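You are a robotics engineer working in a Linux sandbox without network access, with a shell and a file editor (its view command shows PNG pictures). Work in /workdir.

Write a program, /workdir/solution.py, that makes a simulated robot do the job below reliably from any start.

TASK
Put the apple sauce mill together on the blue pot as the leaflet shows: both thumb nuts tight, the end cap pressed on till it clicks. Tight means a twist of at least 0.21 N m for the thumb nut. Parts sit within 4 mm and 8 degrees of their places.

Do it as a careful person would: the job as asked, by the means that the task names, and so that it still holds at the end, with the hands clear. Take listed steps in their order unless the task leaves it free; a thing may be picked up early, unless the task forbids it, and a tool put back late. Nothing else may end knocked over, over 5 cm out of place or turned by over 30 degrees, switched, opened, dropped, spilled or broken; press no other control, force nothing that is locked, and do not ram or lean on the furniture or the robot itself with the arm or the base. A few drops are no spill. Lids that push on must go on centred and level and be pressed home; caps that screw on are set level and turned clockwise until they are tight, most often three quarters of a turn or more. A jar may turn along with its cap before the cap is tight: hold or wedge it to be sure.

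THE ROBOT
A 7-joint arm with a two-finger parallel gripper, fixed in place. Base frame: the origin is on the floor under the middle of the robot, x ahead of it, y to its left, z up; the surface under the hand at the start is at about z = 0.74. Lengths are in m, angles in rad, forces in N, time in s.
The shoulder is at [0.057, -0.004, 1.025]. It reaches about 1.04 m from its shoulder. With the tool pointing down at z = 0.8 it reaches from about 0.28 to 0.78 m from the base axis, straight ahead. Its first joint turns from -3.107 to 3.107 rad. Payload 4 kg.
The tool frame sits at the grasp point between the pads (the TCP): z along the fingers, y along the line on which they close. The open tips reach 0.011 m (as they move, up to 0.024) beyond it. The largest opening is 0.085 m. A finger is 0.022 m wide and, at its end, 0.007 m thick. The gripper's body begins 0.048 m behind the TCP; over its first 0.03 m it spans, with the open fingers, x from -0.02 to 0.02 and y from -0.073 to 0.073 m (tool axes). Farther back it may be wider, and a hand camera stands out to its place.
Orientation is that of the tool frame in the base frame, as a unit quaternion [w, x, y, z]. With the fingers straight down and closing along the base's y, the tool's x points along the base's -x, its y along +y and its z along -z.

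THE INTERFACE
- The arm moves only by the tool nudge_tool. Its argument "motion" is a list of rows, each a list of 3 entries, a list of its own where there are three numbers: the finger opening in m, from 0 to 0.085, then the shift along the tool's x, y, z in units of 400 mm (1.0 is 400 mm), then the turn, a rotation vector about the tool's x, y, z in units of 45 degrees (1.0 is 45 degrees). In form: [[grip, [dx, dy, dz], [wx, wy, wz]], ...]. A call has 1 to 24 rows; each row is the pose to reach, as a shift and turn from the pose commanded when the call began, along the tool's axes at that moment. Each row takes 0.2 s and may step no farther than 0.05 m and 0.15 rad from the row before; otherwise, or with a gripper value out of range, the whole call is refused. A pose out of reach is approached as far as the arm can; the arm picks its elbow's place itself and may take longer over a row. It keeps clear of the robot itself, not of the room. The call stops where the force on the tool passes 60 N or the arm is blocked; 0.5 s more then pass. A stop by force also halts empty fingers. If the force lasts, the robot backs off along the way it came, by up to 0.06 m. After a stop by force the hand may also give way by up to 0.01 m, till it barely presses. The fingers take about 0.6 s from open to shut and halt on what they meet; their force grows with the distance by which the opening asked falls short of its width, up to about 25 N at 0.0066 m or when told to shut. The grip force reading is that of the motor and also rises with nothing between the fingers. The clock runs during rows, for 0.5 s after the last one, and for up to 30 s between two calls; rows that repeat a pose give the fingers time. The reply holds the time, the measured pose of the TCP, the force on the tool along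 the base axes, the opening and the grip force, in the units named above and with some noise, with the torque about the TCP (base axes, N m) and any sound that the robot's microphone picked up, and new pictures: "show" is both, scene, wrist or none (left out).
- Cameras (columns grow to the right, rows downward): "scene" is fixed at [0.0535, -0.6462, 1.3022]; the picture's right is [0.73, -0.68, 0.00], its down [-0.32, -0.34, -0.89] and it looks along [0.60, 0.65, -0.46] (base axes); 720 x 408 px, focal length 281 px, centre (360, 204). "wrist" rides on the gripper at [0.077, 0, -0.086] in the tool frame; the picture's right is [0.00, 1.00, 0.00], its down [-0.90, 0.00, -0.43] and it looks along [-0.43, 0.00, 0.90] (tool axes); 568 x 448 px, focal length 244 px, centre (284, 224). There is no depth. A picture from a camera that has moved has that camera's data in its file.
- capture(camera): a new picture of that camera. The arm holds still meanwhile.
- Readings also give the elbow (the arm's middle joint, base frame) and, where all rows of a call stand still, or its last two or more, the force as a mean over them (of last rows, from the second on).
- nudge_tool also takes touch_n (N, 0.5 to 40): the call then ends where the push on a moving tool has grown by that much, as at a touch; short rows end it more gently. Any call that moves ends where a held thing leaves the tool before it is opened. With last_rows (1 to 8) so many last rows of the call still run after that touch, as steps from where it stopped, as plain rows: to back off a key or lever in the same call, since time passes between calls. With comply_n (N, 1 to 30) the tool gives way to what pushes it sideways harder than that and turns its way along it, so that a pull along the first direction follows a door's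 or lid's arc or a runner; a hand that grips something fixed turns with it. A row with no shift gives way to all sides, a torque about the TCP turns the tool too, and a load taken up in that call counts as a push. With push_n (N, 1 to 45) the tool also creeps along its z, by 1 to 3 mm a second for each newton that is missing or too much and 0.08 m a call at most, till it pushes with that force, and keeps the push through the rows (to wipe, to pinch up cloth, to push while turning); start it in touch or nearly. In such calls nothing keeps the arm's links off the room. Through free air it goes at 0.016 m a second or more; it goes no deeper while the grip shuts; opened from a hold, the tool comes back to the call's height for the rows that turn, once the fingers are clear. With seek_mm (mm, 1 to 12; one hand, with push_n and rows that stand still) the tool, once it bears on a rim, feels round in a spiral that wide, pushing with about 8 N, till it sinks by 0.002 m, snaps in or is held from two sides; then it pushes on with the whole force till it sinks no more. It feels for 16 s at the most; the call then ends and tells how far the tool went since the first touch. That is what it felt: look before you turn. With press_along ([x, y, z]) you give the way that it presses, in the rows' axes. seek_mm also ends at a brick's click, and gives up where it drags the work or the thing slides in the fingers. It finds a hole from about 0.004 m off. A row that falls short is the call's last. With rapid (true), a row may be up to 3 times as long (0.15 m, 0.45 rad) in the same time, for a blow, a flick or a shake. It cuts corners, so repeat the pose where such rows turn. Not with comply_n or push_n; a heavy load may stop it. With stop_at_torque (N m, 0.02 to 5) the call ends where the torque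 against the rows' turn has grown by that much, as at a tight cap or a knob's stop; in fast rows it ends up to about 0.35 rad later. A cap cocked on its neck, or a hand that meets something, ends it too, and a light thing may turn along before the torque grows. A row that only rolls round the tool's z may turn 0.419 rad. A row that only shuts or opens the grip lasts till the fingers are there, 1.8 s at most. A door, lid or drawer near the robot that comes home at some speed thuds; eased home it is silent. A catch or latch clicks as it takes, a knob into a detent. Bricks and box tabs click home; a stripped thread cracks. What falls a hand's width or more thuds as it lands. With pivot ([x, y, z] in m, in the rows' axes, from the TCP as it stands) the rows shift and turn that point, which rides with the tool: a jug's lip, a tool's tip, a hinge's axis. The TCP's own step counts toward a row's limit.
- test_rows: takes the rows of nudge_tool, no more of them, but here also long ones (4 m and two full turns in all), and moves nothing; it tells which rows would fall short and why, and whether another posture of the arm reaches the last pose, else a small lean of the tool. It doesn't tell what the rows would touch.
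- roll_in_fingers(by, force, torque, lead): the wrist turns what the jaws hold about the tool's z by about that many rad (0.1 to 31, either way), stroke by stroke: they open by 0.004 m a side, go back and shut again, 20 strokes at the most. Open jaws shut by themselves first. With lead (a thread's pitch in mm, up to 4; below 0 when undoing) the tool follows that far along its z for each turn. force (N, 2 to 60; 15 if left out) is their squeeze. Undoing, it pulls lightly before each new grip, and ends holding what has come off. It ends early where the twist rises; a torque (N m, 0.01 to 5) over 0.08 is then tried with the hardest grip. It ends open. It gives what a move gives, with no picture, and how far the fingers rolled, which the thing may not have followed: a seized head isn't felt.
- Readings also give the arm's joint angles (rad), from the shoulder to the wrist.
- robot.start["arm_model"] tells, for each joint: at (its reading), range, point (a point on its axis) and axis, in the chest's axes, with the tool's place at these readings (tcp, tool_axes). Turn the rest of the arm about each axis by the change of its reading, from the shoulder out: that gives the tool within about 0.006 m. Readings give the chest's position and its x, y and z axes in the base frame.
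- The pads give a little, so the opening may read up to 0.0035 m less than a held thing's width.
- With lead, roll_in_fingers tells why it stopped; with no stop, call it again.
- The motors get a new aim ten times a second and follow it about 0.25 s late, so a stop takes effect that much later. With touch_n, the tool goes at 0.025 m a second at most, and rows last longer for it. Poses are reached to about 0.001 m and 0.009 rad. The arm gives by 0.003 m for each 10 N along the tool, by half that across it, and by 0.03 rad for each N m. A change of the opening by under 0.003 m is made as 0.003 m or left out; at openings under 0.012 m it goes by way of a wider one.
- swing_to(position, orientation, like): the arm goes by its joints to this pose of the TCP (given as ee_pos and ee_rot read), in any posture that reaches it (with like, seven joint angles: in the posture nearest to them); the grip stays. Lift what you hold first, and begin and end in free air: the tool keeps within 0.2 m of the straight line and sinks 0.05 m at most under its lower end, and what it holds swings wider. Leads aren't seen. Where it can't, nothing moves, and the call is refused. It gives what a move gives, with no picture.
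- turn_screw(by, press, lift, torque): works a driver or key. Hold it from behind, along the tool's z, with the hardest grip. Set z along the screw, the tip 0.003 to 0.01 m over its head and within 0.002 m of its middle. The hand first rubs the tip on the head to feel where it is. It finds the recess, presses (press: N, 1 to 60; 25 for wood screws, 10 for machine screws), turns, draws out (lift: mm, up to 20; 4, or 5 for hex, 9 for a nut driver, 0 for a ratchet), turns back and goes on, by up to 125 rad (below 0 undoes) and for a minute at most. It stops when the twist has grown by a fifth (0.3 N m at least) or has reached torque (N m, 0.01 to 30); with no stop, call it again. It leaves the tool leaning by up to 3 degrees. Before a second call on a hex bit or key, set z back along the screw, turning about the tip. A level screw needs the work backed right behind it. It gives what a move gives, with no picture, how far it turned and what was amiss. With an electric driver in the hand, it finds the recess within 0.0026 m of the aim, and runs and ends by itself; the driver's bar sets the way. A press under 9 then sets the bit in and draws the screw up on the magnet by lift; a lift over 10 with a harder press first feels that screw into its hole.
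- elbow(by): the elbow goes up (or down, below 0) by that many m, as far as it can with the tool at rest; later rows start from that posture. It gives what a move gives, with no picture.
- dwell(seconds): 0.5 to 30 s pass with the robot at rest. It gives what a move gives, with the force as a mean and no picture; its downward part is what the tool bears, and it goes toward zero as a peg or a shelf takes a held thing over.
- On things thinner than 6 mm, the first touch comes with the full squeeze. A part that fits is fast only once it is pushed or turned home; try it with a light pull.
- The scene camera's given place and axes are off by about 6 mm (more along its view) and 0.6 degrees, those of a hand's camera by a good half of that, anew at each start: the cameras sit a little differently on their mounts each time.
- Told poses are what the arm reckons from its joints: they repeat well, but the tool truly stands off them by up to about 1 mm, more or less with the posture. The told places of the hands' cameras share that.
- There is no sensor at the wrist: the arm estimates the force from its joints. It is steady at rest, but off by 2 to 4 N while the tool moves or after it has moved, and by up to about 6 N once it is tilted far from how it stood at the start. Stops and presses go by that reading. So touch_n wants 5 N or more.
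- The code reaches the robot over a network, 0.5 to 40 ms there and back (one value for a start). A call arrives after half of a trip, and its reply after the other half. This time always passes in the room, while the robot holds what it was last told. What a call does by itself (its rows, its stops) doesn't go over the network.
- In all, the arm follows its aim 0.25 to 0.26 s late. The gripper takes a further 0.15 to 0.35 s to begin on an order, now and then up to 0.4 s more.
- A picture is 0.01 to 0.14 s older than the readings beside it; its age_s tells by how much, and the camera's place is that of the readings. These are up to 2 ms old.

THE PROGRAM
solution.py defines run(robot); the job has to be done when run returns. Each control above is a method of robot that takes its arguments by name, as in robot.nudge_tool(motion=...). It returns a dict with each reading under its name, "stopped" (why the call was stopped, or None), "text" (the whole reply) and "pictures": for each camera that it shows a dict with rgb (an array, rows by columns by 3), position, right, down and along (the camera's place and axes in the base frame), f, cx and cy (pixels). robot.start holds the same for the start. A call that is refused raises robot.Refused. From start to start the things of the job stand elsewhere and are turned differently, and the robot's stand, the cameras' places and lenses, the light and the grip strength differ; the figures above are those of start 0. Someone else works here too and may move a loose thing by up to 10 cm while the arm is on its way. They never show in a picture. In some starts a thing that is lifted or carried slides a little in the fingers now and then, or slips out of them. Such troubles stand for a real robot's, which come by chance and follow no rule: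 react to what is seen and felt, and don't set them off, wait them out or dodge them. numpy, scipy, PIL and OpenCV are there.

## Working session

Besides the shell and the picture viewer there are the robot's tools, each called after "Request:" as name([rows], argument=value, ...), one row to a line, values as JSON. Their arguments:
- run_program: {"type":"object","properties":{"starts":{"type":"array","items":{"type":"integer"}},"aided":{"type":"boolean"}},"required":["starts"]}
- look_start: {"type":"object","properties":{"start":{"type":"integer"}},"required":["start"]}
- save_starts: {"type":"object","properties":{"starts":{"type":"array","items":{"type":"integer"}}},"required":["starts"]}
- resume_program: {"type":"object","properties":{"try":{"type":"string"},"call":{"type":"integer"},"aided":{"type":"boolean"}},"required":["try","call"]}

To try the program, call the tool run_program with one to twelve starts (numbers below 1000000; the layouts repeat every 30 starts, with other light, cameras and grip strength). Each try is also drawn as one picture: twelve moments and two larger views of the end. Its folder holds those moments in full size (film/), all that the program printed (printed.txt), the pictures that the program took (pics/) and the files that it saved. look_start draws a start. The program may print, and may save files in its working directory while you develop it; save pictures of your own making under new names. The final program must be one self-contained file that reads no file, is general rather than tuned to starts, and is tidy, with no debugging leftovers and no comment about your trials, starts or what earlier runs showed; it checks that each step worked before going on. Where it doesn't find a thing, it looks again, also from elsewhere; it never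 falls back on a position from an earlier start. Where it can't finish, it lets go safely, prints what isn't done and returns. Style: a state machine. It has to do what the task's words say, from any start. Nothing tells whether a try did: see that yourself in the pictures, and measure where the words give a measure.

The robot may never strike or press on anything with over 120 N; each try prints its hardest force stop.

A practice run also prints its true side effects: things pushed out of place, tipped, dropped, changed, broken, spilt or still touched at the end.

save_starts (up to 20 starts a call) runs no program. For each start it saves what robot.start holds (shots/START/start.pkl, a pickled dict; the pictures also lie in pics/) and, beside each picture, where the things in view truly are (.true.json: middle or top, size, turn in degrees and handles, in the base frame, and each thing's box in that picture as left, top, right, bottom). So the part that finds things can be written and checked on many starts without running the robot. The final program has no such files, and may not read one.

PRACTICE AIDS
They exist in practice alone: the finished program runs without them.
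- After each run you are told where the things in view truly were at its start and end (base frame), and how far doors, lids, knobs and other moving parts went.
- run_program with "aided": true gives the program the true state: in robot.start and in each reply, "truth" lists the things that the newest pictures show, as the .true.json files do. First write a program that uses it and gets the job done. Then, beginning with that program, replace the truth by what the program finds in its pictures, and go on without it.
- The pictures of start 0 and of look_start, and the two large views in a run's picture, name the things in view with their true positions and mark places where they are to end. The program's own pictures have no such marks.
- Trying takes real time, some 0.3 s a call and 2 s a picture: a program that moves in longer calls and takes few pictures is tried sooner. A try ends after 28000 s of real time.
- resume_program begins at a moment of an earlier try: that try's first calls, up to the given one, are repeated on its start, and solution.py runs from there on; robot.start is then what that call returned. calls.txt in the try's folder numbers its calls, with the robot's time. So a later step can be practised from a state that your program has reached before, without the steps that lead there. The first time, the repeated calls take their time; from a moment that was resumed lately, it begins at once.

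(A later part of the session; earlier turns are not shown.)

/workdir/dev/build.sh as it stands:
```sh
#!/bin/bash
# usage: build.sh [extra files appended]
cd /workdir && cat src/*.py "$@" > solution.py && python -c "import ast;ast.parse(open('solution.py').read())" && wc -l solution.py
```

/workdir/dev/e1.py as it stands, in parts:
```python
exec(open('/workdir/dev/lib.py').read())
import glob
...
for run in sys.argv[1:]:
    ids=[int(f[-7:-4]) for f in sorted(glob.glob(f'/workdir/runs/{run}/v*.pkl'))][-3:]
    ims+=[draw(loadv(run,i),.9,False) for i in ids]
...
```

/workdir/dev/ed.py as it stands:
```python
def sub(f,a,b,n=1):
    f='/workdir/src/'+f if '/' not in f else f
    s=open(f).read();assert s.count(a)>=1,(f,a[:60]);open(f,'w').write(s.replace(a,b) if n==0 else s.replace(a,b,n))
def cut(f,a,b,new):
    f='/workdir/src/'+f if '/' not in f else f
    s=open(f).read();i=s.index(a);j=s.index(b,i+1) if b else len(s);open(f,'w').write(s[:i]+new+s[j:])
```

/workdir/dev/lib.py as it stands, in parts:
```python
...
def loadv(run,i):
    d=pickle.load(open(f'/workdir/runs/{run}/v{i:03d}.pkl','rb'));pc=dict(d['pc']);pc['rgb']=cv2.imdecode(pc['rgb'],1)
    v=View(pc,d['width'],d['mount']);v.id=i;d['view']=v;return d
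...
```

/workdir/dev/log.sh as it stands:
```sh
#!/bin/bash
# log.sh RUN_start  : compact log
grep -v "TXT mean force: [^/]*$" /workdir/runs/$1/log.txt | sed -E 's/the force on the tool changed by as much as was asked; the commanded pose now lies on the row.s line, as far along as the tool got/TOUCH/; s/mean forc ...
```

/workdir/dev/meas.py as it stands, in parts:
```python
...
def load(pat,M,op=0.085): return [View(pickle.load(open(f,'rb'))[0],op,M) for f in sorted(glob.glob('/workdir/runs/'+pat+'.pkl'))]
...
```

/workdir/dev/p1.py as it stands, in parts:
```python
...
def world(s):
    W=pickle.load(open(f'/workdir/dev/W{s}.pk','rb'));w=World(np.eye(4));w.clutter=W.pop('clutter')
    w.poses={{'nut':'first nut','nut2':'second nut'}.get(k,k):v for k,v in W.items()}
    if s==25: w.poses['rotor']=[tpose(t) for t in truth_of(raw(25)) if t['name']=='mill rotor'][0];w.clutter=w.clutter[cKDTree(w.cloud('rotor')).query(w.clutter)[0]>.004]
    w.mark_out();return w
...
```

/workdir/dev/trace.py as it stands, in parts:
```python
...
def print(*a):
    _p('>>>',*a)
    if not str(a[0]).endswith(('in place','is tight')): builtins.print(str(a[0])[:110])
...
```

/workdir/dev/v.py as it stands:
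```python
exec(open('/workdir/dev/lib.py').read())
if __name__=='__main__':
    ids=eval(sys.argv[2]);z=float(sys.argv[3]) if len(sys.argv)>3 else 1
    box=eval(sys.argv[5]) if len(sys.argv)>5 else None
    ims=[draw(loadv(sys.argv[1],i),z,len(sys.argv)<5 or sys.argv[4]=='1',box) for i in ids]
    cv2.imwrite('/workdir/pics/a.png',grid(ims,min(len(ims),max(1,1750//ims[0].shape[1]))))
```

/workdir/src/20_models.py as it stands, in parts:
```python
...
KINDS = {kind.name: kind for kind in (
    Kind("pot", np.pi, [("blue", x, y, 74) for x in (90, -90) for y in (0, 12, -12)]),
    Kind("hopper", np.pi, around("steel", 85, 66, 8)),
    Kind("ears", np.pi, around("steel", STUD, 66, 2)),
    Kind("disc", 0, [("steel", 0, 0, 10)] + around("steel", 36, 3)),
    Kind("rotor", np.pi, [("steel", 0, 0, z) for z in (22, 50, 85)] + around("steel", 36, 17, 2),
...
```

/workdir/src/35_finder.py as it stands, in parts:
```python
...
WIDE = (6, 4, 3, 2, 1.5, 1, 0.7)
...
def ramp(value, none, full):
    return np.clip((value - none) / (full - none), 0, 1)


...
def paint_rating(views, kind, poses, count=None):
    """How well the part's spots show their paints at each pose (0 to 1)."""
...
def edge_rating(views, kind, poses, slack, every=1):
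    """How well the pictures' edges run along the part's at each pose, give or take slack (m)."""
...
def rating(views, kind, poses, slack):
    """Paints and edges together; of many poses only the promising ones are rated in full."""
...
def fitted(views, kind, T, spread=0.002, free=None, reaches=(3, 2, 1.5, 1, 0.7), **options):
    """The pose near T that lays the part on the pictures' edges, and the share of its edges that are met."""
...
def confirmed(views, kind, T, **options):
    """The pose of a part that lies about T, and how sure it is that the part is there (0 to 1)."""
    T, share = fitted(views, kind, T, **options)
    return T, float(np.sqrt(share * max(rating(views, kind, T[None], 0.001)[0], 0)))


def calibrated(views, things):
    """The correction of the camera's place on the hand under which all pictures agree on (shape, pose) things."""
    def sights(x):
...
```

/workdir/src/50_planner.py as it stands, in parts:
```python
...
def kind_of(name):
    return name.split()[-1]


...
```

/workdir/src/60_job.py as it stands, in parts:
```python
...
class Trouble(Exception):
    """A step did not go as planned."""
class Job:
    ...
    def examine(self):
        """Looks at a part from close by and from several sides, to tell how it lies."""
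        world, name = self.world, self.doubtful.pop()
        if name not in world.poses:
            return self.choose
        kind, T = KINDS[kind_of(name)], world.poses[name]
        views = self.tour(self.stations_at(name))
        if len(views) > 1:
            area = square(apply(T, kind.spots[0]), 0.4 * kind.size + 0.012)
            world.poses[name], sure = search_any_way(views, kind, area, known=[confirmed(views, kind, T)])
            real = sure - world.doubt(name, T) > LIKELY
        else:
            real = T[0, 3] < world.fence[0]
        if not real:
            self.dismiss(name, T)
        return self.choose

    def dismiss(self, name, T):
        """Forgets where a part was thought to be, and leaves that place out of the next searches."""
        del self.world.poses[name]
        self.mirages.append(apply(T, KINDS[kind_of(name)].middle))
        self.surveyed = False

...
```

Request:
run_program(starts=[86,87,88,89,90,91,92,93,94,95])

```text
start 86: the program ran to its end; ended at 910 s after 306 calls; force stops 0; side effects: none; picture: runs/038_start86/film.png
truly, at the start (base frame, m): mill pot middle [0.651, 0.051, 0.813], turned -89.0 degrees; mill hopper middle [0.631, 0.361, 0.773], turned -103.0 degrees; sieve disc middle [0.432, -0.068, 0.75], turned 155.0 degrees; mill rotor middle [0.403, -0.199, 0.787], turned -93.0 degrees; spacer sleeve middle [0.465, 0.167, 0.755], turned -129.0 degrees; bridge bar middle [0.357, 0.128, 0.745], turned 57.0 degrees; mill crank middle [0.547, -0.221, 0.761], turned 18.0 degrees; thumb nut middle [0.358, 0.269, 0.749], turned 83.0 degrees; thumb nut middle [0.457, 0.439, 0.749], turned -20.0 degrees; end cap middle [0.699, -0.287, 0.748], turned -41.0 degrees; rotor rest middle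 [0.665, -0.155, 0.756], turned -90.0 degrees
truly, at the end (base frame, m): mill pot middle [0.651, 0.05, 0.813], turned -89.0 degrees; mill hopper middle [0.652, 0.05, 0.832], turned -89.0 degrees; sieve disc middle [0.651, 0.051, 0.812], turned 175.0 degrees; mill rotor middle [0.651, 0.051, 0.854], turned -89.0 degrees; spacer sleeve middle [0.651, 0.051, 0.849], turned -138.0 degrees; bridge bar middle [0.652, 0.05, 0.87], turned 91.0 degrees; mill crank middle [0.651, 0.084, 0.899], turned 90.0 degrees; thumb nut middle [0.65, 0.154, 0.884], turned 31.0 degrees; thumb nut middle [0.653, -0.054, 0.884], turned -104.0 degrees; end cap middle [0.651, 0.051, 0.901], turned -34.0 degrees; rotor rest middle [0.665, -0.155, 0.756], turned -90.0 degrees; apple sauce mill leaflet middle [0.893, 0.086, 0.873], turned -89.0 degrees; topping spoon middle [0.725, -0.34, 0.809], turned -90.0 degrees; topping spoon middle [0.725, -0.39, 0.809], turned -90.0 degrees; topping spoon middle [0.725, -0.44, 0.809], turned -90.0 degrees
approach: the hopper is not where it was
the mill is together, both nuts are tight and the cap has clicked

start 87: the program ran to its end; ended at 1382 s after 766 calls; force stops 0; side effects: none; picture: runs/038_start87/film.png
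truly, at the start (base frame, m): mill pot middle [0.398, 0.09, 0.813], turned -10.0 degrees; mill hopper middle [0.695, 0.383, 0.773], turned 8.0 degrees; sieve disc middle [0.448, -0.178, 0.75], turned -20.0 degrees; mill rotor middle [0.503, -0.191, 0.787], turned 116.0 degrees; spacer sleeve middle [0.532, 0.452, 0.755], turned -118.0 degrees; bridge bar middle [0.451, -0.059, 0.745], turned -8.0 degrees; mill crank middle [0.752, 0.1, 0.761], turned -42.0 degrees; thumb nut middle [0.564, 0.21, 0.749], turned 22.0 degrees; thumb nut middle [0.378, 0.23, 0.749], turned -94.0 degrees; end cap middle [0.638, -0.004, 0.748], turned -41.0 degrees
truly, at the end (base frame, m): mill pot middle [0.398, 0.09, 0.813], turned -10.0 degrees; mill hopper middle [0.398, 0.09, 0.832], turned -10.0 degrees; sieve disc middle [0.397, 0.091, 0.812], turned -20.0 degrees; mill rotor middle [0.397, 0.09, 0.854], turned 170.0 degrees; spacer sleeve middle [0.396, 0.09, 0.849], turned -147.0 degrees; bridge bar middle [0.397, 0.091, 0.87], turned -10.0 degrees; mill crank middle [0.752, 0.1, 0.761], turned -42.0 degrees; thumb nut middle [0.564, 0.21, 0.749], turned 22.0 degrees; thumb nut middle [0.378, 0.23, 0.749], turned -94.0 degrees; end cap middle [0.638, -0.004, 0.748], turned -41.0 degrees; rotor rest middle [0.715, -0.055, 0.756], turned -90.0 degrees; apple sauce mill leaflet middle [0.943, 0.163, 0.873], turned -91.0 degrees
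approach: the hopper is not where it was
approach: the first nut is not where it was
approach: the first nut is not where it was
approach: the first nut is not where it was
approach: the first nut is not where it was
approach: the first nut is not where it was
approach: the first nut is not where it was
approach: the first nut is not where it was
approach: the first nut is not where it was
not done: fit the first nut, fit the second nut, fit the crank, fit the cap

start 88: the program ran to its end; ended at 921 s after 303 calls; force stops 0; side effects: none; picture: runs/038_start88/film.png
truly, at the start (base frame, m): mill pot middle [0.773, 0.019, 0.813], turned -88.0 degrees; mill hopper middle [0.793, 0.371, 0.773], turned -87.0 degrees; sieve disc middle [0.6, -0.262, 0.75], turned -62.0 degrees; mill rotor middle [0.534, -0.083, 0.787], turned -143.0 degrees; spacer sleeve middle [0.584, 0.43, 0.755], turned 176.0 degrees; bridge bar middle [0.649, 0.043, 0.745], turned -85.0 degrees; mill crank middle [0.733, -0.256, 0.761], turned -27.0 degrees; thumb nut middle [0.486, 0.15, 0.749], turned -160.0 degrees; thumb nut middle [0.554, 0.141, 0.749], turned -124.0 degrees; end cap middle [0.701, -0.135, 0.748], turned -163.0 degrees
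truly, at the end (base frame, m): mill pot middle [0.723, -0.011, 0.813], turned -92.0 degrees; mill hopper middle [0.723, -0.012, 0.832], turned -91.0 degrees; sieve disc middle [0.723, -0.012, 0.812], turned -36.0 degrees; mill rotor middle [0.723, -0.012, 0.855], turned -92.0 degrees; spacer sleeve middle [0.724, -0.013, 0.849], turned 130.0 degrees; bridge bar middle [0.723, -0.012, 0.87], turned -91.0 degrees; mill crank middle [0.722, -0.047, 0.899], turned -92.0 degrees; thumb nut middle [0.72, -0.115, 0.884], turned 146.0 degrees; thumb nut middle [0.726, 0.093, 0.884], turned -152.0 degrees; end cap middle [0.723, -0.013, 0.901], turned 167.0 degrees; rotor rest middle [0.815, -0.155, 0.756], turned -90.0 degrees; topping spoon middle [0.875, -0.34, 0.809], turned -90.0 degrees; apple sauce mill leaflet middle [1.031, 0.015, 0.873], turned -91.0 degrees
the mill is together, both nuts are tight and the cap has clicked

start 89: the program ran to its end; ended at 881 s after 289 calls; force stops 0; side effects: none; picture: runs/038_start89/film.png
truly, at the start (base frame, m): mill pot middle [0.74, 0.073, 0.813], turned 100.0 degrees; mill hopper middle [0.765, 0.395, 0.773], turned -90.0 degrees; sieve disc middle [0.697, -0.143, 0.75], turned -149.0 degrees; mill rotor middle [0.597, 0.103, 0.787], turned -96.0 degrees; spacer sleeve middle [0.614, 0.278, 0.755], turned -118.0 degrees; bridge bar middle [0.436, 0.243, 0.745], turned -114.0 degrees; mill crank middle [0.453, -0.17, 0.761], turned 19.0 degrees; thumb nut middle [0.555, -0.158, 0.749], turned -2.0 degrees; thumb nut middle [0.907, 0.121, 0.749], turned -178.0 degrees; end cap middle [0.718, -0.277, 0.748], turned -120.0 degrees
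truly, at the end (base frame, m): mill pot middle [0.718, 0.067, 0.813], turned 103.0 degrees; mill hopper middle [0.718, 0.066, 0.832], turned -77.0 degrees; sieve disc middle [0.718, 0.068, 0.812], turned -137.0 degrees; mill rotor middle [0.718, 0.068, 0.855], turned -76.0 degrees; spacer sleeve middle [0.718, 0.069, 0.849], turned -141.0 degrees; bridge bar middle [0.718, 0.068, 0.87], turned -77.0 degrees; mill crank middle [0.71, 0.101, 0.899], turned 104.0 degrees; thumb nut middle [0.694, 0.168, 0.884], turned 8.0 degrees; thumb nut middle [0.741, -0.034, 0.884], turned 140.0 degrees; end cap middle [0.718, 0.069, 0.901], turned -84.0 degrees; rotor rest middle [0.815, -0.155, 0.756], turned -90.0 degrees; topping spoon middle [0.875, -0.34, 0.809], turned -90.0 degrees
the mill is together, both nuts are tight and the cap has clicked

start 90: the program ran to its end; ended at 1075 s after 337 calls; force stops 0; side effects: none; picture: runs/038_start90/film.png
truly, at the start (base frame, m): mill pot middle [0.744, 0.126, 0.813], turned 5.0 degrees; mill hopper middle [0.753, 0.445, 0.773], turned 169.0 degrees; sieve disc middle [0.523, -0.248, 0.75], turned 115.0 degrees; mill rotor middle [0.557, -0.052, 0.787], turned -170.0 degrees; spacer sleeve middle [0.642, 0.281, 0.755], turned 8.0 degrees; bridge bar middle [0.461, 0.047, 0.745], turned 173.0 degrees; mill crank middle [0.768, -0.014, 0.761], turned -168.0 degrees; thumb nut middle [0.568, 0.441, 0.749], turned -31.0 degrees; thumb nut middle [0.438, 0.259, 0.749], turned -161.0 degrees; end cap middle [0.708, -0.21, 0.748], turned -94.0 degrees
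truly, at the end (base frame, m): mill pot middle [0.629, 0.044, 0.813], turned 3.0 degrees; mill hopper middle [0.63, 0.043, 0.832], turned -177.0 degrees; sieve disc middle [0.628, 0.045, 0.812], turned 150.0 degrees; mill rotor middle [0.628, 0.045, 0.855], turned -177.0 degrees; spacer sleeve middle [0.628, 0.045, 0.849], turned -17.0 degrees; bridge bar middle [0.629, 0.045, 0.87], turned -177.0 degrees; mill crank middle [0.594, 0.043, 0.899], turned -177.0 degrees; thumb nut middle [0.733, 0.049, 0.884], turned -91.0 degrees; thumb nut middle [0.525, 0.039, 0.884], turned 165.0 degrees; end cap middle [0.628, 0.044, 0.901], turned -74.0 degrees; rotor rest middle [0.765, -0.105, 0.756], turned -90.0 degrees; topping spoon middle [0.825, -0.29, 0.809], turned -90.0 degrees; topping spoon middle [0.825, -0.34, 0.809], turned -90.0 degrees; apple sauce mill leaflet middle [0.989, 0.075, 0.873], turned -92.0 degrees; topping spoon middle [0.825, -0.39, 0.809], turned -90.0 degrees; spoon block middle [0.825, -0.395, 0.755], turned -90.0 degrees
the mill is together, both nuts are tight and the cap has clicked

start 91: the program ran to its end; ended at 927 s after 315 calls; force stops 0; side effects: none; picture: runs/038_start91/film.png
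truly, at the start (base frame, m): mill pot middle [0.695, 0.096, 0.813], turned -91.0 degrees; mill hopper middle [0.756, 0.415, 0.773], turned -87.0 degrees; sieve disc middle [0.447, 0.018, 0.75], turned 31.0 degrees; mill rotor middle [0.83, -0.054, 0.787], turned 72.0 degrees; spacer sleeve middle [0.509, 0.152, 0.755], turned -125.0 degrees; bridge bar middle [0.58, 0.1, 0.745], turned -90.0 degrees; mill crank middle [0.645, -0.196, 0.761], turned 80.0 degrees; thumb nut middle [0.403, 0.166, 0.749], turned 150.0 degrees; thumb nut middle [0.443, 0.353, 0.749], turned 110.0 degrees; end cap middle [0.629, -0.123, 0.748], turned 96.0 degrees
truly, at the end (base frame, m): mill pot middle [0.695, 0.096, 0.813], turned -91.0 degrees; mill hopper middle [0.696, 0.097, 0.832], turned -91.0 degrees; sieve disc middle [0.695, 0.096, 0.812], turned 44.0 degrees; mill rotor middle [0.695, 0.096, 0.855], turned 90.0 degrees; spacer sleeve middle [0.695, 0.096, 0.849], turned -132.0 degrees; bridge bar middle [0.695, 0.096, 0.87], turned -91.0 degrees; mill crank middle [0.695, 0.13, 0.899], turned 90.0 degrees; thumb nut middle [0.693, -0.008, 0.884], turned 96.0 degrees; thumb nut middle [0.697, 0.2, 0.884], turned 61.0 degrees; end cap middle [0.695, 0.097, 0.901], turned 121.0 degrees; rotor rest middle [0.757, -0.081, 0.756], turned -99.0 degrees; topping spoon middle [0.825, -0.29, 0.809], turned -90.0 degrees; topping spoon middle [0.825, -0.34, 0.809], turned -90.0 degrees; apple sauce mill leaflet middle [0.993, 0.108, 0.873], turned -89.0 degrees; topping spoon middle [0.825, -0.39, 0.809], turned -90.0 degrees; spoon block middle [0.825, -0.395, 0.755], turned -90.0 degrees
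approach: the hopper is not where it was
the mill is together, both nuts are tight and the cap has clicked

start 92: the program ran to its end; ended at 911 s after 305 calls; force stops 0; side effects: none; picture: runs/038_start92/film.png
truly, at the start (base frame, m): mill pot middle [0.69, 0.099, 0.813], turned 139.0 degrees; mill hopper middle [0.651, 0.424, 0.773], turned -78.0 degrees; sieve disc middle [0.58, -0.105, 0.75], turned -90.0 degrees; mill rotor middle [0.658, -0.128, 0.781], turned -118.0 degrees; spacer sleeve middle [0.513, 0.453, 0.755], turned 20.0 degrees; bridge bar middle [0.383, 0.11, 0.745], turned 96.0 degrees; mill crank middle [0.666, -0.211, 0.761], turned 36.0 degrees; thumb nut middle [0.45, 0.161, 0.749], turned -79.0 degrees; thumb nut middle [0.455, 0.461, 0.749], turned -71.0 degrees; end cap middle [0.456, -0.159, 0.748], turned 41.0 degrees; topping spoon middle [0.775, -0.29, 0.809], turned -90.0 degrees; caddy deck middle [0.615, -0.458, 0.754], turned -90.0 degrees; topping spoon middle [0.775, -0.34, 0.809], turned -90.0 degrees; rotor rest middle [0.715, -0.105, 0.756], turned -90.0 degrees; topping spoon middle [0.775, -0.39, 0.809], turned -90.0 degrees; topping spoon middle [0.775, -0.44, 0.809], turned -90.0 degrees
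truly, at the end (base frame, m): mill pot middle [0.659, 0.078, 0.813], turned 137.0 degrees; mill hopper middle [0.66, 0.078, 0.832], turned -43.0 degrees; sieve disc middle [0.659, 0.078, 0.812], turned -67.0 degrees; mill rotor middle [0.66, 0.078, 0.855], turned -43.0 degrees; spacer sleeve middle [0.659, 0.078, 0.849], turned -18.0 degrees; bridge bar middle [0.659, 0.078, 0.87], turned -44.0 degrees; mill crank middle [0.684, 0.055, 0.899], turned -44.0 degrees; thumb nut middle [0.583, 0.15, 0.884], turned -101.0 degrees; thumb nut middle [0.734, 0.007, 0.884], turned -138.0 degrees; end cap middle [0.66, 0.078, 0.901], turned 65.0 degrees; rotor rest middle [0.715, -0.105, 0.756], turned -90.0 degrees; topping spoon middle [0.775, -0.29, 0.809], turned -90.0 degrees; apple sauce mill leaflet middle [0.945, 0.016, 0.873], turned -91.0 degrees; topping spoon middle [0.775, -0.34, 0.809], turned -90.0 degrees; topping spoon middle [0.775, -0.39, 0.809], turned -90.0 degrees; spoon block middle [0.775, -0.395, 0.755], turned -90.0 degrees
the mill is together, both nuts are tight and the cap has clicked

start 93: the program ran to its end; ended at 852 s after 267 calls; force stops 0; side effects: none; picture: runs/038_start93/film.png
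truly, at the start (base frame, m): mill pot middle [0.697, 0.047, 0.813], turned -91.0 degrees; mill hopper middle [0.781, 0.427, 0.773], turned 11.0 degrees; sieve disc middle [0.471, -0.168, 0.75], turned -87.0 degrees; mill rotor middle [0.725, -0.241, 0.781], turned -157.0 degrees; spacer sleeve middle [0.606, 0.324, 0.755], turned -111.0 degrees; bridge bar middle [0.478, 0.043, 0.745], turned -143.0 degrees; mill crank middle [0.633, -0.316, 0.761], turned -83.0 degrees; thumb nut middle [0.491, 0.214, 0.749], turned -136.0 degrees; thumb nut middle [0.514, 0.388, 0.749], turned -105.0 degrees; end cap middle [0.615, -0.182, 0.748], turned 172.0 degrees
truly, at the end (base frame, m): mill pot middle [0.697, 0.047, 0.813], turned -91.0 degrees; mill hopper middle [0.698, 0.047, 0.832], turned -91.0 degrees; sieve disc middle [0.697, 0.046, 0.812], turned -55.0 degrees; mill rotor middle [0.697, 0.046, 0.855], turned -91.0 degrees; spacer sleeve middle [0.697, 0.045, 0.849], turned -137.0 degrees; bridge bar middle [0.697, 0.046, 0.87], turned -90.0 degrees; mill crank middle [0.696, 0.012, 0.899], turned -91.0 degrees; thumb nut middle [0.699, 0.151, 0.884], turned -176.0 degrees; thumb nut middle [0.696, -0.057, 0.884], turned 175.0 degrees; end cap middle [0.697, 0.045, 0.901], turned -168.0 degrees; rotor rest middle [0.751, -0.159, 0.756], turned -64.0 degrees; apple sauce mill leaflet middle [0.963, 0.034, 0.873], turned -94.0 degrees; topping spoon middle [0.825, -0.34, 0.809], turned -90.0 degrees; topping spoon middle [0.825, -0.39, 0.809], turned -90.0 degrees
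the mill is together, both nuts are tight and the cap has clicked

start 94: the program ran to its end; ended at 940 s after 323 calls; force stops 0; side effects: none; picture: runs/038_start94/film.png
truly, at the start (base frame, m): mill pot middle [0.711, 0.232, 0.813], turned 98.0 degrees; mill hopper middle [0.725, 0.511, 0.773], turned -84.0 degrees; sieve disc middle [0.502, -0.049, 0.75], turned -120.0 degrees; mill rotor middle [0.554, -0.065, 0.781], turned 87.0 degrees; spacer sleeve middle [0.487, 0.528, 0.755], turned 126.0 degrees; bridge bar middle [0.515, 0.282, 0.745], turned -110.0 degrees; mill crank middle [0.571, -0.175, 0.761], turned 167.0 degrees; thumb nut middle [0.841, 0.312, 0.749], turned 128.0 degrees; thumb nut middle [0.594, 0.466, 0.749], turned 174.0 degrees; end cap middle [0.606, -0.01, 0.748], turned 21.0 degrees
truly, at the end (base frame, m): mill pot middle [0.676, 0.205, 0.813], turned 96.0 degrees; mill hopper middle [0.676, 0.205, 0.832], turned -83.0 degrees; sieve disc middle [0.676, 0.205, 0.812], turned -101.0 degrees; mill rotor middle [0.677, 0.204, 0.855], turned 97.0 degrees; bridge bar middle [0.677, 0.205, 0.87], turned -83.0 degrees; mill crank middle [0.68, 0.171, 0.899], turned -83.0 degrees; thumb nut middle [0.688, 0.102, 0.884], turned 92.0 degrees; thumb nut middle [0.665, 0.308, 0.884], turned 128.0 degrees; end cap middle [0.677, 0.204, 0.901], turned 41.0 degrees; rotor rest middle [0.765, -0.005, 0.756], turned -90.0 degrees; topping spoon middle [0.825, -0.19, 0.809], turned -90.0 degrees; topping spoon middle [0.825, -0.24, 0.809], turned -90.0 degrees; topping spoon middle [0.825, -0.29, 0.809], turned -90.0 degrees; spoon block middle [0.825, -0.295, 0.755], turned -90.0 degrees; topping spoon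 middle [0.825, -0.34, 0.809], turned -90.0 degrees; caddy deck middle [0.665, -0.358, 0.754], turned -90.0 degrees
the mill is together, both nuts are tight and the cap has clicked

start 95: the program ran to its end; ended at 1014 s after 354 calls; force stops 0; side effects: none; picture: runs/038_start95/film.png
truly, at the start (base frame, m): mill pot middle [0.757, 0.152, 0.813], turned -79.0 degrees; mill hopper middle [0.778, 0.448, 0.773], turned 95.0 degrees; sieve disc middle [0.619, -0.175, 0.75], turned 166.0 degrees; mill rotor middle [0.628, -0.215, 0.79], turned -12.0 degrees; spacer sleeve middle [0.578, 0.389, 0.755], turned 138.0 degrees; bridge bar middle [0.508, 0.167, 0.745], turned 71.0 degrees; mill crank middle [0.698, -0.034, 0.761], turned -18.0 degrees; thumb nut middle [0.485, 0.351, 0.749], turned 33.0 degrees; thumb nut middle [0.614, 0.036, 0.749], turned -40.0 degrees; end cap middle [0.72, -0.106, 0.748], turned 95.0 degrees
truly, at the end (base frame, m): mill pot middle [0.717, 0.117, 0.813], turned -82.0 degrees; mill hopper middle [0.718, 0.116, 0.832], turned 98.0 degrees; sieve disc middle [0.718, 0.116, 0.812], turned 155.0 degrees; mill rotor middle [0.718, 0.116, 0.855], turned -82.0 degrees; spacer sleeve middle [0.719, 0.116, 0.849], turned 118.0 degrees; bridge bar middle [0.718, 0.116, 0.87], turned 98.0 degrees; mill crank middle [0.713, 0.15, 0.899], turned 98.0 degrees; thumb nut middle [0.732, 0.014, 0.884], turned -33.0 degrees; end cap middle [0.718, 0.117, 0.901], turned 120.0 degrees; rotor rest middle [0.815, -0.105, 0.756], turned -90.0 degrees; topping spoon middle [0.875, -0.29, 0.809], turned -90.0 degrees; topping spoon middle [0.875, -0.34, 0.809], turned -90.0 degrees
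carry: stopped in row 5: the held thing left the tool; the commanded pose is now the measured one
the mill is together, both nuts are tight and the cap has clicked
```

```bash
cd /workdir; dev/log.sh 038_start87 190 | grep -n -m1 -A45 "the bar is in place"; dev/log.sh 038_start95 150 | tail -14
```

```text
120:[342 #191] >>> the bar is in place
121-[342 #191] MOVE fit first nut pitch 0 cost 0.3 lean 0>0 from [564.7 210.6 740. ] to [499.8 72.8 881. ]
122-[342 #191] APPROACH first nut
123-[348 #194] conf nut v 57 [-0.2 -0.2 0. 0. 0. 0. ] sure 0.32
124-[350 #196] conf nut v 58 [0.1 0.2 0. 0. 0. 0. ] sure 0.00
125-[350 #196] >>> approach: the first nut is not where it was
126-[350 #196] RECOVER 
127-[354 #198] SURVEY 
128-[378 #217] search hopper 0.45 [397.2 90.8 798.8] lean 0 yaw 170
129-[378 #217] mill v 64 [-0. 0.1 0. ] share 0.65
130-[378 #217] mill v 64 [0.2 0.2 -0.3] share 0.65
131-[378 #217] conf cap v 64 [0.1 0. 0. 0. 0. 0. ] sure 0.74
132-[378 #217] conf nut v 64 [-0.1 0.2 0. 0. 0. 0. ] sure 0.70
133-[378 #217] conf crank v 64 [0. 0. 0. 0. 0. 0.1] sure 0.57
134-[378 #217] search nut 0.22 [385.5 222.6 740. ] lean 0 yaw 0
135-[378 #217] search nut 0.22 [385.5 222.6 740. ] lean 0 yaw 0
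136-[378 #217] search nut 0.32 [785.4 -445.2 753.4] lean 90 yaw -65
137-[378 #217] search nut 0.26 [387.4 230.7 757.8] lean 180 yaw 0
138-[378 #217] search nut 0.27 [382.7 242.1 744.9] lean 41 yaw -46
139-[378 #217] search nut 0.32 [454.2 134.1 763.4] lean 101 yaw 9
140-[414 #241] search hopper 0.52 [397.4 90.8 798.6] lean 0 yaw 170
141-[414 #241] mill v 72 [0.1 -0.1 0.1] share 0.64
142-[414 #241] mill v 72 [0.1 0.2 -0.1] share 0.64
143-[414 #241] conf cap v 72 [0. 0.1 0. 0. 0. 0. ] sure 0.76
144-[414 #241] conf nut v 72 [-0.1 -0. 0. 0. 0. 0. ] sure 0.68
145-[414 #241] conf crank v 72 [0. 0.2 0. 0. 0. 0.4] sure 0.59
146-[414 #241] search nut 0.23 [387.2 233.5 740. ] lean 0 yaw 0
147-[414 #241] search nut 0.23 [387.2 233.5 740. ] lean 0 yaw 0
148-[414 #241] search nut 0.27 [453.5 130.8 753.4] lean 90 yaw 129
149-[414 #241] search nut 0.27 [386.9 232.9 757.8] lean 180 yaw 0
150-[414 #241] search nut 0.29 [573.1 -537.9 744.9] lean 41 yaw -100
151-[414 #241] search nut 0.33 [453.9 135. 762. ] lean 105 yaw 8
152-[414 #241] found {'pot': [397, 91, 740], 'cap': [639, -3, 740], 'second nut': [378, 231, 740], 'crank': [728, 123, 740]} cpu 22
153-[414 #241] SURVEY 
154-[451 #259] search hopper 0.45 [397.6 90.4 798.8] lean 0 yaw 170
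155-[451 #259] mill v 78 [0. -0.1 0. ] share 0.65
156-[451 #259] mill v 78 [-0. 0.4 -0.4] share 0.65
157-[451 #259] conf cap v 78 [0.1 -0. 0. 0. 0. 0. ] sure 0.74
158-[451 #259] conf nut v 78 [0.1 -0.1 0. 0. 0. 0. ] sure 0.69
159-[451 #259] conf crank v 78 [-0. -0.2 0. 0. 0. -0.5] sure 0.56
160-[451 #259] search nut 0.76 [564.7 210.6 740. ] lean 0 yaw 0
161-[451 #259] found {'pot': [398, 91, 740], 'cap': [639, -3, 740], 'second nut': [378, 231, 740], 'crank': [728, 123, 740], 'first nut': [565, 211, 740]} cpu 4
162-[451 #259] EXAMINE 
163-[486 #271] conf nut v 82 [-0.2 0.1 0. 0. 0. 0. ] sure 0.69
164-[486 #271] search nut 0.69 [564.5 210.7 740. ] lean 0 yaw 0
165-[486 #271] search nut 0.25 [566.3 198.4 753.4] lean 90 yaw -173
[972 #337] seated cap v 90 [-0.4 -0.8 -0. ] rel [1.1 0.1] share 0.50
[972 #337] >>> the cap is in place
[972 #337] PRESS 
[976 #341] mill v 91 [-0.4 0.1 0. ] share 0.68
[979 #343] TXT stopped in row 5: TOUCH | z933.8 F [3.3 -0.4 2.1] w0.0
[983 #344] TXT heard: snap | z932.1 F [-8.8 -2.2 44.8] w0.0
[984 #345] short by [-1. -0.8 36. ]
[986 #346] FINISH 
[1014 #355] seated bar v 93 [0. -0.5 0. ] rel [0.8 0.5] share 0.64
[1014 #355] seated nut v 93 [0.6 0.4 -0. ] rel [103.6 0.3] share 0.65
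[1014 #355] seated nut v 93 [-0.2 -0.7 -0. ] rel [-104.3 -0.1] share 0.64
[1014 #355] seated crank v 93 [-0.7 2.8 1.9] rel [-3.2 0.7] share 0.49
[1014 #355] seated cap v 93 [1. 1.4 -0. ] rel [-0.1 1.3] share 0.69
[1014 #355] >>> the mill is together, both nuts are tight and the cap has clicked
```

```bash
cd /workdir; export OMP_NUM_THREADS=1; dev/log.sh 038_start87 190 | grep -B3 "not where it was" | grep "conf\|>>>" | head -30; python dev/v.py 038_start87 '[57,58]' 1.5
```

```text
[110 #41] conf hopper v 13 [-0.6 -0.1 0. 0. 0. -0.2] sure 0.55
[111 #43] conf hopper v 14 [-0.1 0.2 0. 0. 0. 0.4] sure 0.00
[111 #43] >>> approach: the hopper is not where it was
[348 #194] conf nut v 57 [-0.2 -0.2 0. 0. 0. 0. ] sure 0.32
[350 #196] conf nut v 58 [0.1 0.2 0. 0. 0. 0. ] sure 0.00
[350 #196] >>> approach: the first nut is not where it was
[495 #275] conf nut v 83 [-0. -0.2 0. 0. 0. 0. ] sure 0.47
[496 #277] conf nut v 84 [-0.3 0.1 0. 0. 0. 0. ] sure 0.22
[496 #277] >>> approach: the first nut is not where it was
[641 #356] conf nut v 109 [-0. -0.1 0. 0. 0. 0. ] sure 0.32
[642 #358] conf nut v 110 [-0.2 0.1 0. 0. 0. 0. ] sure 0.00
[642 #358] >>> approach: the first nut is not where it was
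[788 #437] conf nut v 135 [-0. -0.4 0. 0. 0. 0. ] sure 0.43
[790 #439] conf nut v 136 [0.3 0.3 0. 0. 0. 0. ] sure 0.23
[790 #439] >>> approach: the first nut is not where it was
[935 #518] conf nut v 161 [-0.2 -0.3 0. 0. 0. 0. ] sure 0.43
[937 #520] conf nut v 162 [0.2 0.1 0. 0. 0. 0. ] sure 0.22
[937 #520] >>> approach: the first nut is not where it was
[1081 #599] conf nut v 187 [-0.1 0.1 0. 0. 0. 0. ] sure 0.46
[1083 #601] conf nut v 188 [-0.1 -0.3 0. 0. 0. 0. ] sure 0.25
[1083 #601] >>> approach: the first nut is not where it was
[1228 #680] conf nut v 213 [0.1 -0.4 0. 0. 0. 0. ] sure 0.43
[1230 #682] conf nut v 214 [0.1 0.4 0. 0. 0. 0. ] sure 0.24
[1230 #682] >>> approach: the first nut is not where it was
[1373 #761] conf nut v 239 [-0.2 -0.3 0. 0. 0. 0. ] sure 0.33
[1375 #763] conf nut v 240 [0.2 0.3 0. 0. 0. 0. ] sure 0.00
[1375 #763] >>> approach: the first nut is not where it was
```

View /workdir/pics/a.png

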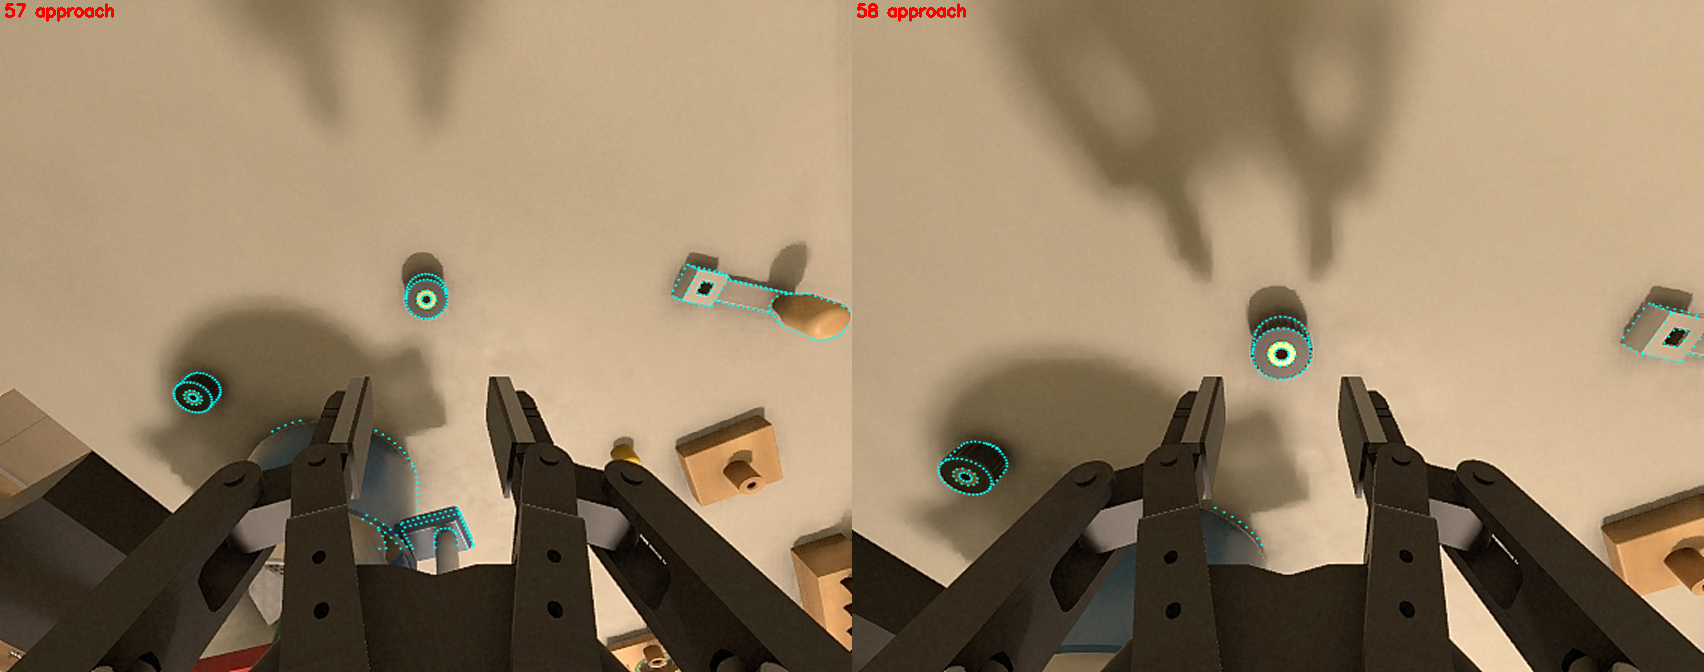

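```bash
cd /workdir; export OMP_NUM_THREADS=1; for r in 038_start86 038_start87 038_start91 037_start79 037_start82 037_start84; do dev/log.sh $r 150 | grep "MOVE fit \(hopper\|disc\|sleeve\)" | cut -c1-90 | uniq -f9 | head -4; echo; done
python - <<'E'
exec(open('dev/ed.py').read())
sub('35_finder.py','''    """The pose of a part that lies about T, and how sure it is that the part is there (0 to 1)."""
    T, share = fitted(views, kind, T, **options)
    return T, float(np.sqrt(share * max(rating(views, kind, T[None], 0.001)[0], 0)))''','''    """The pose of a part that lies about T, and how sure it is that the part is there (0 to 1).

    A gleam can hide the paint, so edges that fit well count for something by themselves.
    """
    T, share = fitted(views, kind, T, **options)
    paint = max(ramp(paint_rating(views, kind, T[None])[0], 0.1, 0.7), 0.6 * ramp(share, 0.3, 0.6))
    return T, float(np.sqrt(share * paint * max(edge_rating(views, kind, T[None], 0.001)[0], 0)))''')
sub('60_job.py','''            self.dismiss(name, T)
            raise Trouble(f"the {name} is not where it was")''','''            world.tried.append(T @ self.move.hold.tool)
            self.dismiss(name, T)
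            raise Trouble(f"the {name} is not where it was")''')
E
cat > dev/q6.py <<'E'
exec(open('/workdir/dev/lib.py').read())
import glob,os,collections
R=collections.defaultdict(list)
for run in sorted(glob.glob('/workdir/runs/03[78]_*')):
    run=os.path.basename(run)
    for f in sorted(glob.glob(f'/workdir/runs/{run}/v*.pkl')):
        d=pickle.load(open(f,'rb'))
        if d['state']!='approach' or d['move'][0]=='pot': continue
        d=loadv(run,int(f[-7:-4]));n=d['move'][0];k=KINDS[kind_of(n)];V=[d['view']]
        T,share=fitted(V,k,d['poses'][n],reaches=WIDE);e=edge_rating(V,k,T[None],.001)[0];p=ramp(paint_rating(V,k,T[None])[0],.1,.7)
        old=np.sqrt(share*p*max(e,0));new=np.sqrt(share*max(p,.6*ramp(share,.3,.6))*max(e,0))
        R[k.name].append(new)
        if old<.4: print(run,d['view'].id,n,'share %.2f edge %.2f paint %.2f old %.2f new %.2f'%(share,e,p,old,new),flush=True)
for k,v in R.items(): print(k,len(v),np.percentile(v,[5,25,50,95]))
E
timeout 570 python dev/q6.py
```

```text
[91 #37] MOVE fit hopper pitch 0 cost 0.9 lean 0>0 from [632.4 360.3 740. ] to [652.7 49.1
[168 #76] MOVE fit hopper pitch 0 cost 0.5 lean 0>0 from [590.5 271. 740. ] to [652.9 49. 
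[207 #97] MOVE fit disc pitch -8 cost 0.3 lean 0>0 from [433.3 -69.4 740. ] to [652.6 49.1
[264 #139] MOVE fit sleeve pitch -8 cost 0.1 lean 0>0 from [466.9 166. 740. ] to [652.7 49

[94 #37] MOVE fit hopper pitch 0 cost 0.5 lean 0>0 from [695. 383.4 740. ] to [397.6 91.1 
[158 #67] MOVE fit hopper pitch 0 cost 0.6 lean 0>0 from [703.9 453.2 740. ] to [397.7 91.
[226 #107] MOVE fit disc pitch -8 cost 0.3 lean 0>0 from [448.3 -177. 740. ] to [397.6 91.
[281 #149] MOVE fit sleeve pitch 0 cost 0.1 lean 0>0 from [532.6 451.8 740. ] to [397.8 91

[83 #34] MOVE fit hopper pitch 0 cost 0.3 lean 0>0 from [755.7 414.2 740. ] to [694. 95.2 
[149 #69] MOVE fit hopper pitch 0 cost 0.3 lean 0>0 from [785. 331.1 740. ] to [694. 95.3 
[192 #90] MOVE fit disc pitch 0 cost 0.3 lean 0>0 from [446.1 16.9 740. ] to [693.9 95.3 8
[250 #132] MOVE fit sleeve pitch 0 cost 0.1 lean 0>0 from [508.2 151.3 740. ] to [694.6 95

[145 #60] MOVE fit hopper pitch 0 cost 0.6 lean 0>0 from [852.5 429.8 740. ] to [720.9 15.
[187 #81] MOVE fit disc pitch 0 cost 0.2 lean 0>0 from [622.2 -196.6 740. ] to [720.5 14.4
[248 #123] MOVE fit sleeve pitch 8 cost 0.0 lean 0>0 from [735.8 245.7 740. ] to [720.7 14
[306 #156] MOVE fit sleeve pitch 24 cost 0.4 lean 0>0 from [809.2 297.4 740. ] to [721.1 1

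[159 #63] MOVE fit hopper pitch 0 cost 0.6 lean 0>0 from [725.6 375.5 740. ] to [705.2 82.
[197 #84] MOVE fit disc pitch 0 cost 0.2 lean 0>0 from [625.7 -122.6 740. ] to [706. 82.5 
[258 #120] MOVE fit disc pitch 0 cost 0.2 lean 0>0 from [581.4 -46.5 740. ] to [705.5 82. 
[318 #162] MOVE fit sleeve pitch 0 cost 0.1 lean 0>0 from [496.8 244.8 740. ] to [704.5 81

[94 #37] MOVE fit hopper pitch 0 cost 0.8 lean 0>0 from [642.9 336.3 740. ] to [644.3 9.8 
[137 #58] MOVE fit disc pitch -8 cost 0.4 lean 0>0 from [495.8 -218.5 740. ] to [643.9 9.9
[198 #94] MOVE fit disc pitch 0 cost 0.2 lean 0>0 from [546.6 -184.6 740. ] to [644. 9.4 8
[257 #136] MOVE fit sleeve pitch -8 cost 0.2 lean 0>0 from [324. 219.6 740. ] to [642.8 7.

037_start79 37 sleeve share 0.04 edge 0.00 paint 0.00 old 0.00 new 0.00
037_start82 26 disc share 0.10 edge -0.03 paint 0.64 old 0.00 new 0.00
037_start84 20 disc share 0.07 edge -0.02 paint 0.39 old 0.00 new 0.00
037_start84 36 rotor share 0.58 edge 0.35 paint 0.80 old 0.40 new 0.40
037_start85 44 first nut share 0.64 edge 0.50 paint 0.29 old 0.31 new 0.44
037_start85 57 crank share 0.54 edge 0.37 paint 0.76 old 0.39 new 0.39
037_start85 58 crank share 0.52 edge 0.37 paint 0.76 old 0.38 new 0.38
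038_start86 14 hopper share 0.12 edge 0.03 paint 0.60 old 0.04 new 0.04
038_start87 14 hopper share 0.12 edge -0.00 paint 0.84 old 0.00 new 0.00
038_start87 57 first nut share 0.69 edge 0.50 paint 0.29 old 0.32 new 0.45
038_start87 58 first nut share 0.65 edge 0.48 paint 0.00 old 0.00 new 0.43
038_start87 84 first nut share 0.66 edge 0.48 paint 0.15 old 0.22 new 0.43
038_start87 109 first nut share 0.71 edge 0.51 paint 0.29 old 0.32 new 0.47
038_start87 110 first nut share 0.64 edge 0.47 paint 0.00 old 0.00 new 0.43
038_start87 136 first nut share 0.66 edge 0.51 paint 0.15 old 0.23 new 0.45
038_start87 162 first nut share 0.67 edge 0.49 paint 0.14 old 0.22 new 0.44
038_start87 188 first nut share 0.66 edge 0.49 paint 0.19 old 0.25 new 0.44
038_start87 214 first nut share 0.66 edge 0.48 paint 0.18 old 0.24 new 0.44
038_start87 239 first nut share 0.68 edge 0.50 paint 0.32 old 0.33 new 0.45
038_start87 240 first nut share 0.64 edge 0.48 paint 0.00 old 0.00 new 0.43
038_start91 13 hopper share 0.12 edge 0.05 paint 0.72 old 0.06 new 0.06
038_start91 35 rotor share 0.55 edge 0.29 paint 1.00 old 0.40 new 0.40
038_start93 56 crank share 0.46 edge 0.32 paint 1.00 old 0.38 new 0.38
038_start93 57 crank share 0.49 edge 0.32 paint 1.00 old 0.40 new 0.40
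hopper 48 [0.19 0.45 0.49 0.56]
disc 48 [0.46 0.51 0.53 0.59]
rotor 54 [0.41 0.44 0.46 0.51]
sleeve 42 [0.55 0.57 0.59 0.63]
bar 48 [0.59 0.67 0.7  0.72]
nut 100 [0.44 0.5  0.55 0.61]
crank 38 [0.39 0.46 0.49 0.58]
cap 44 [0.49 0.54 0.58 0.63]
```

```bash
cd /workdir; dev/build.sh dev/trace.py; rm -rf runs/038_*/pics
```

```text
2191 solution.py
```

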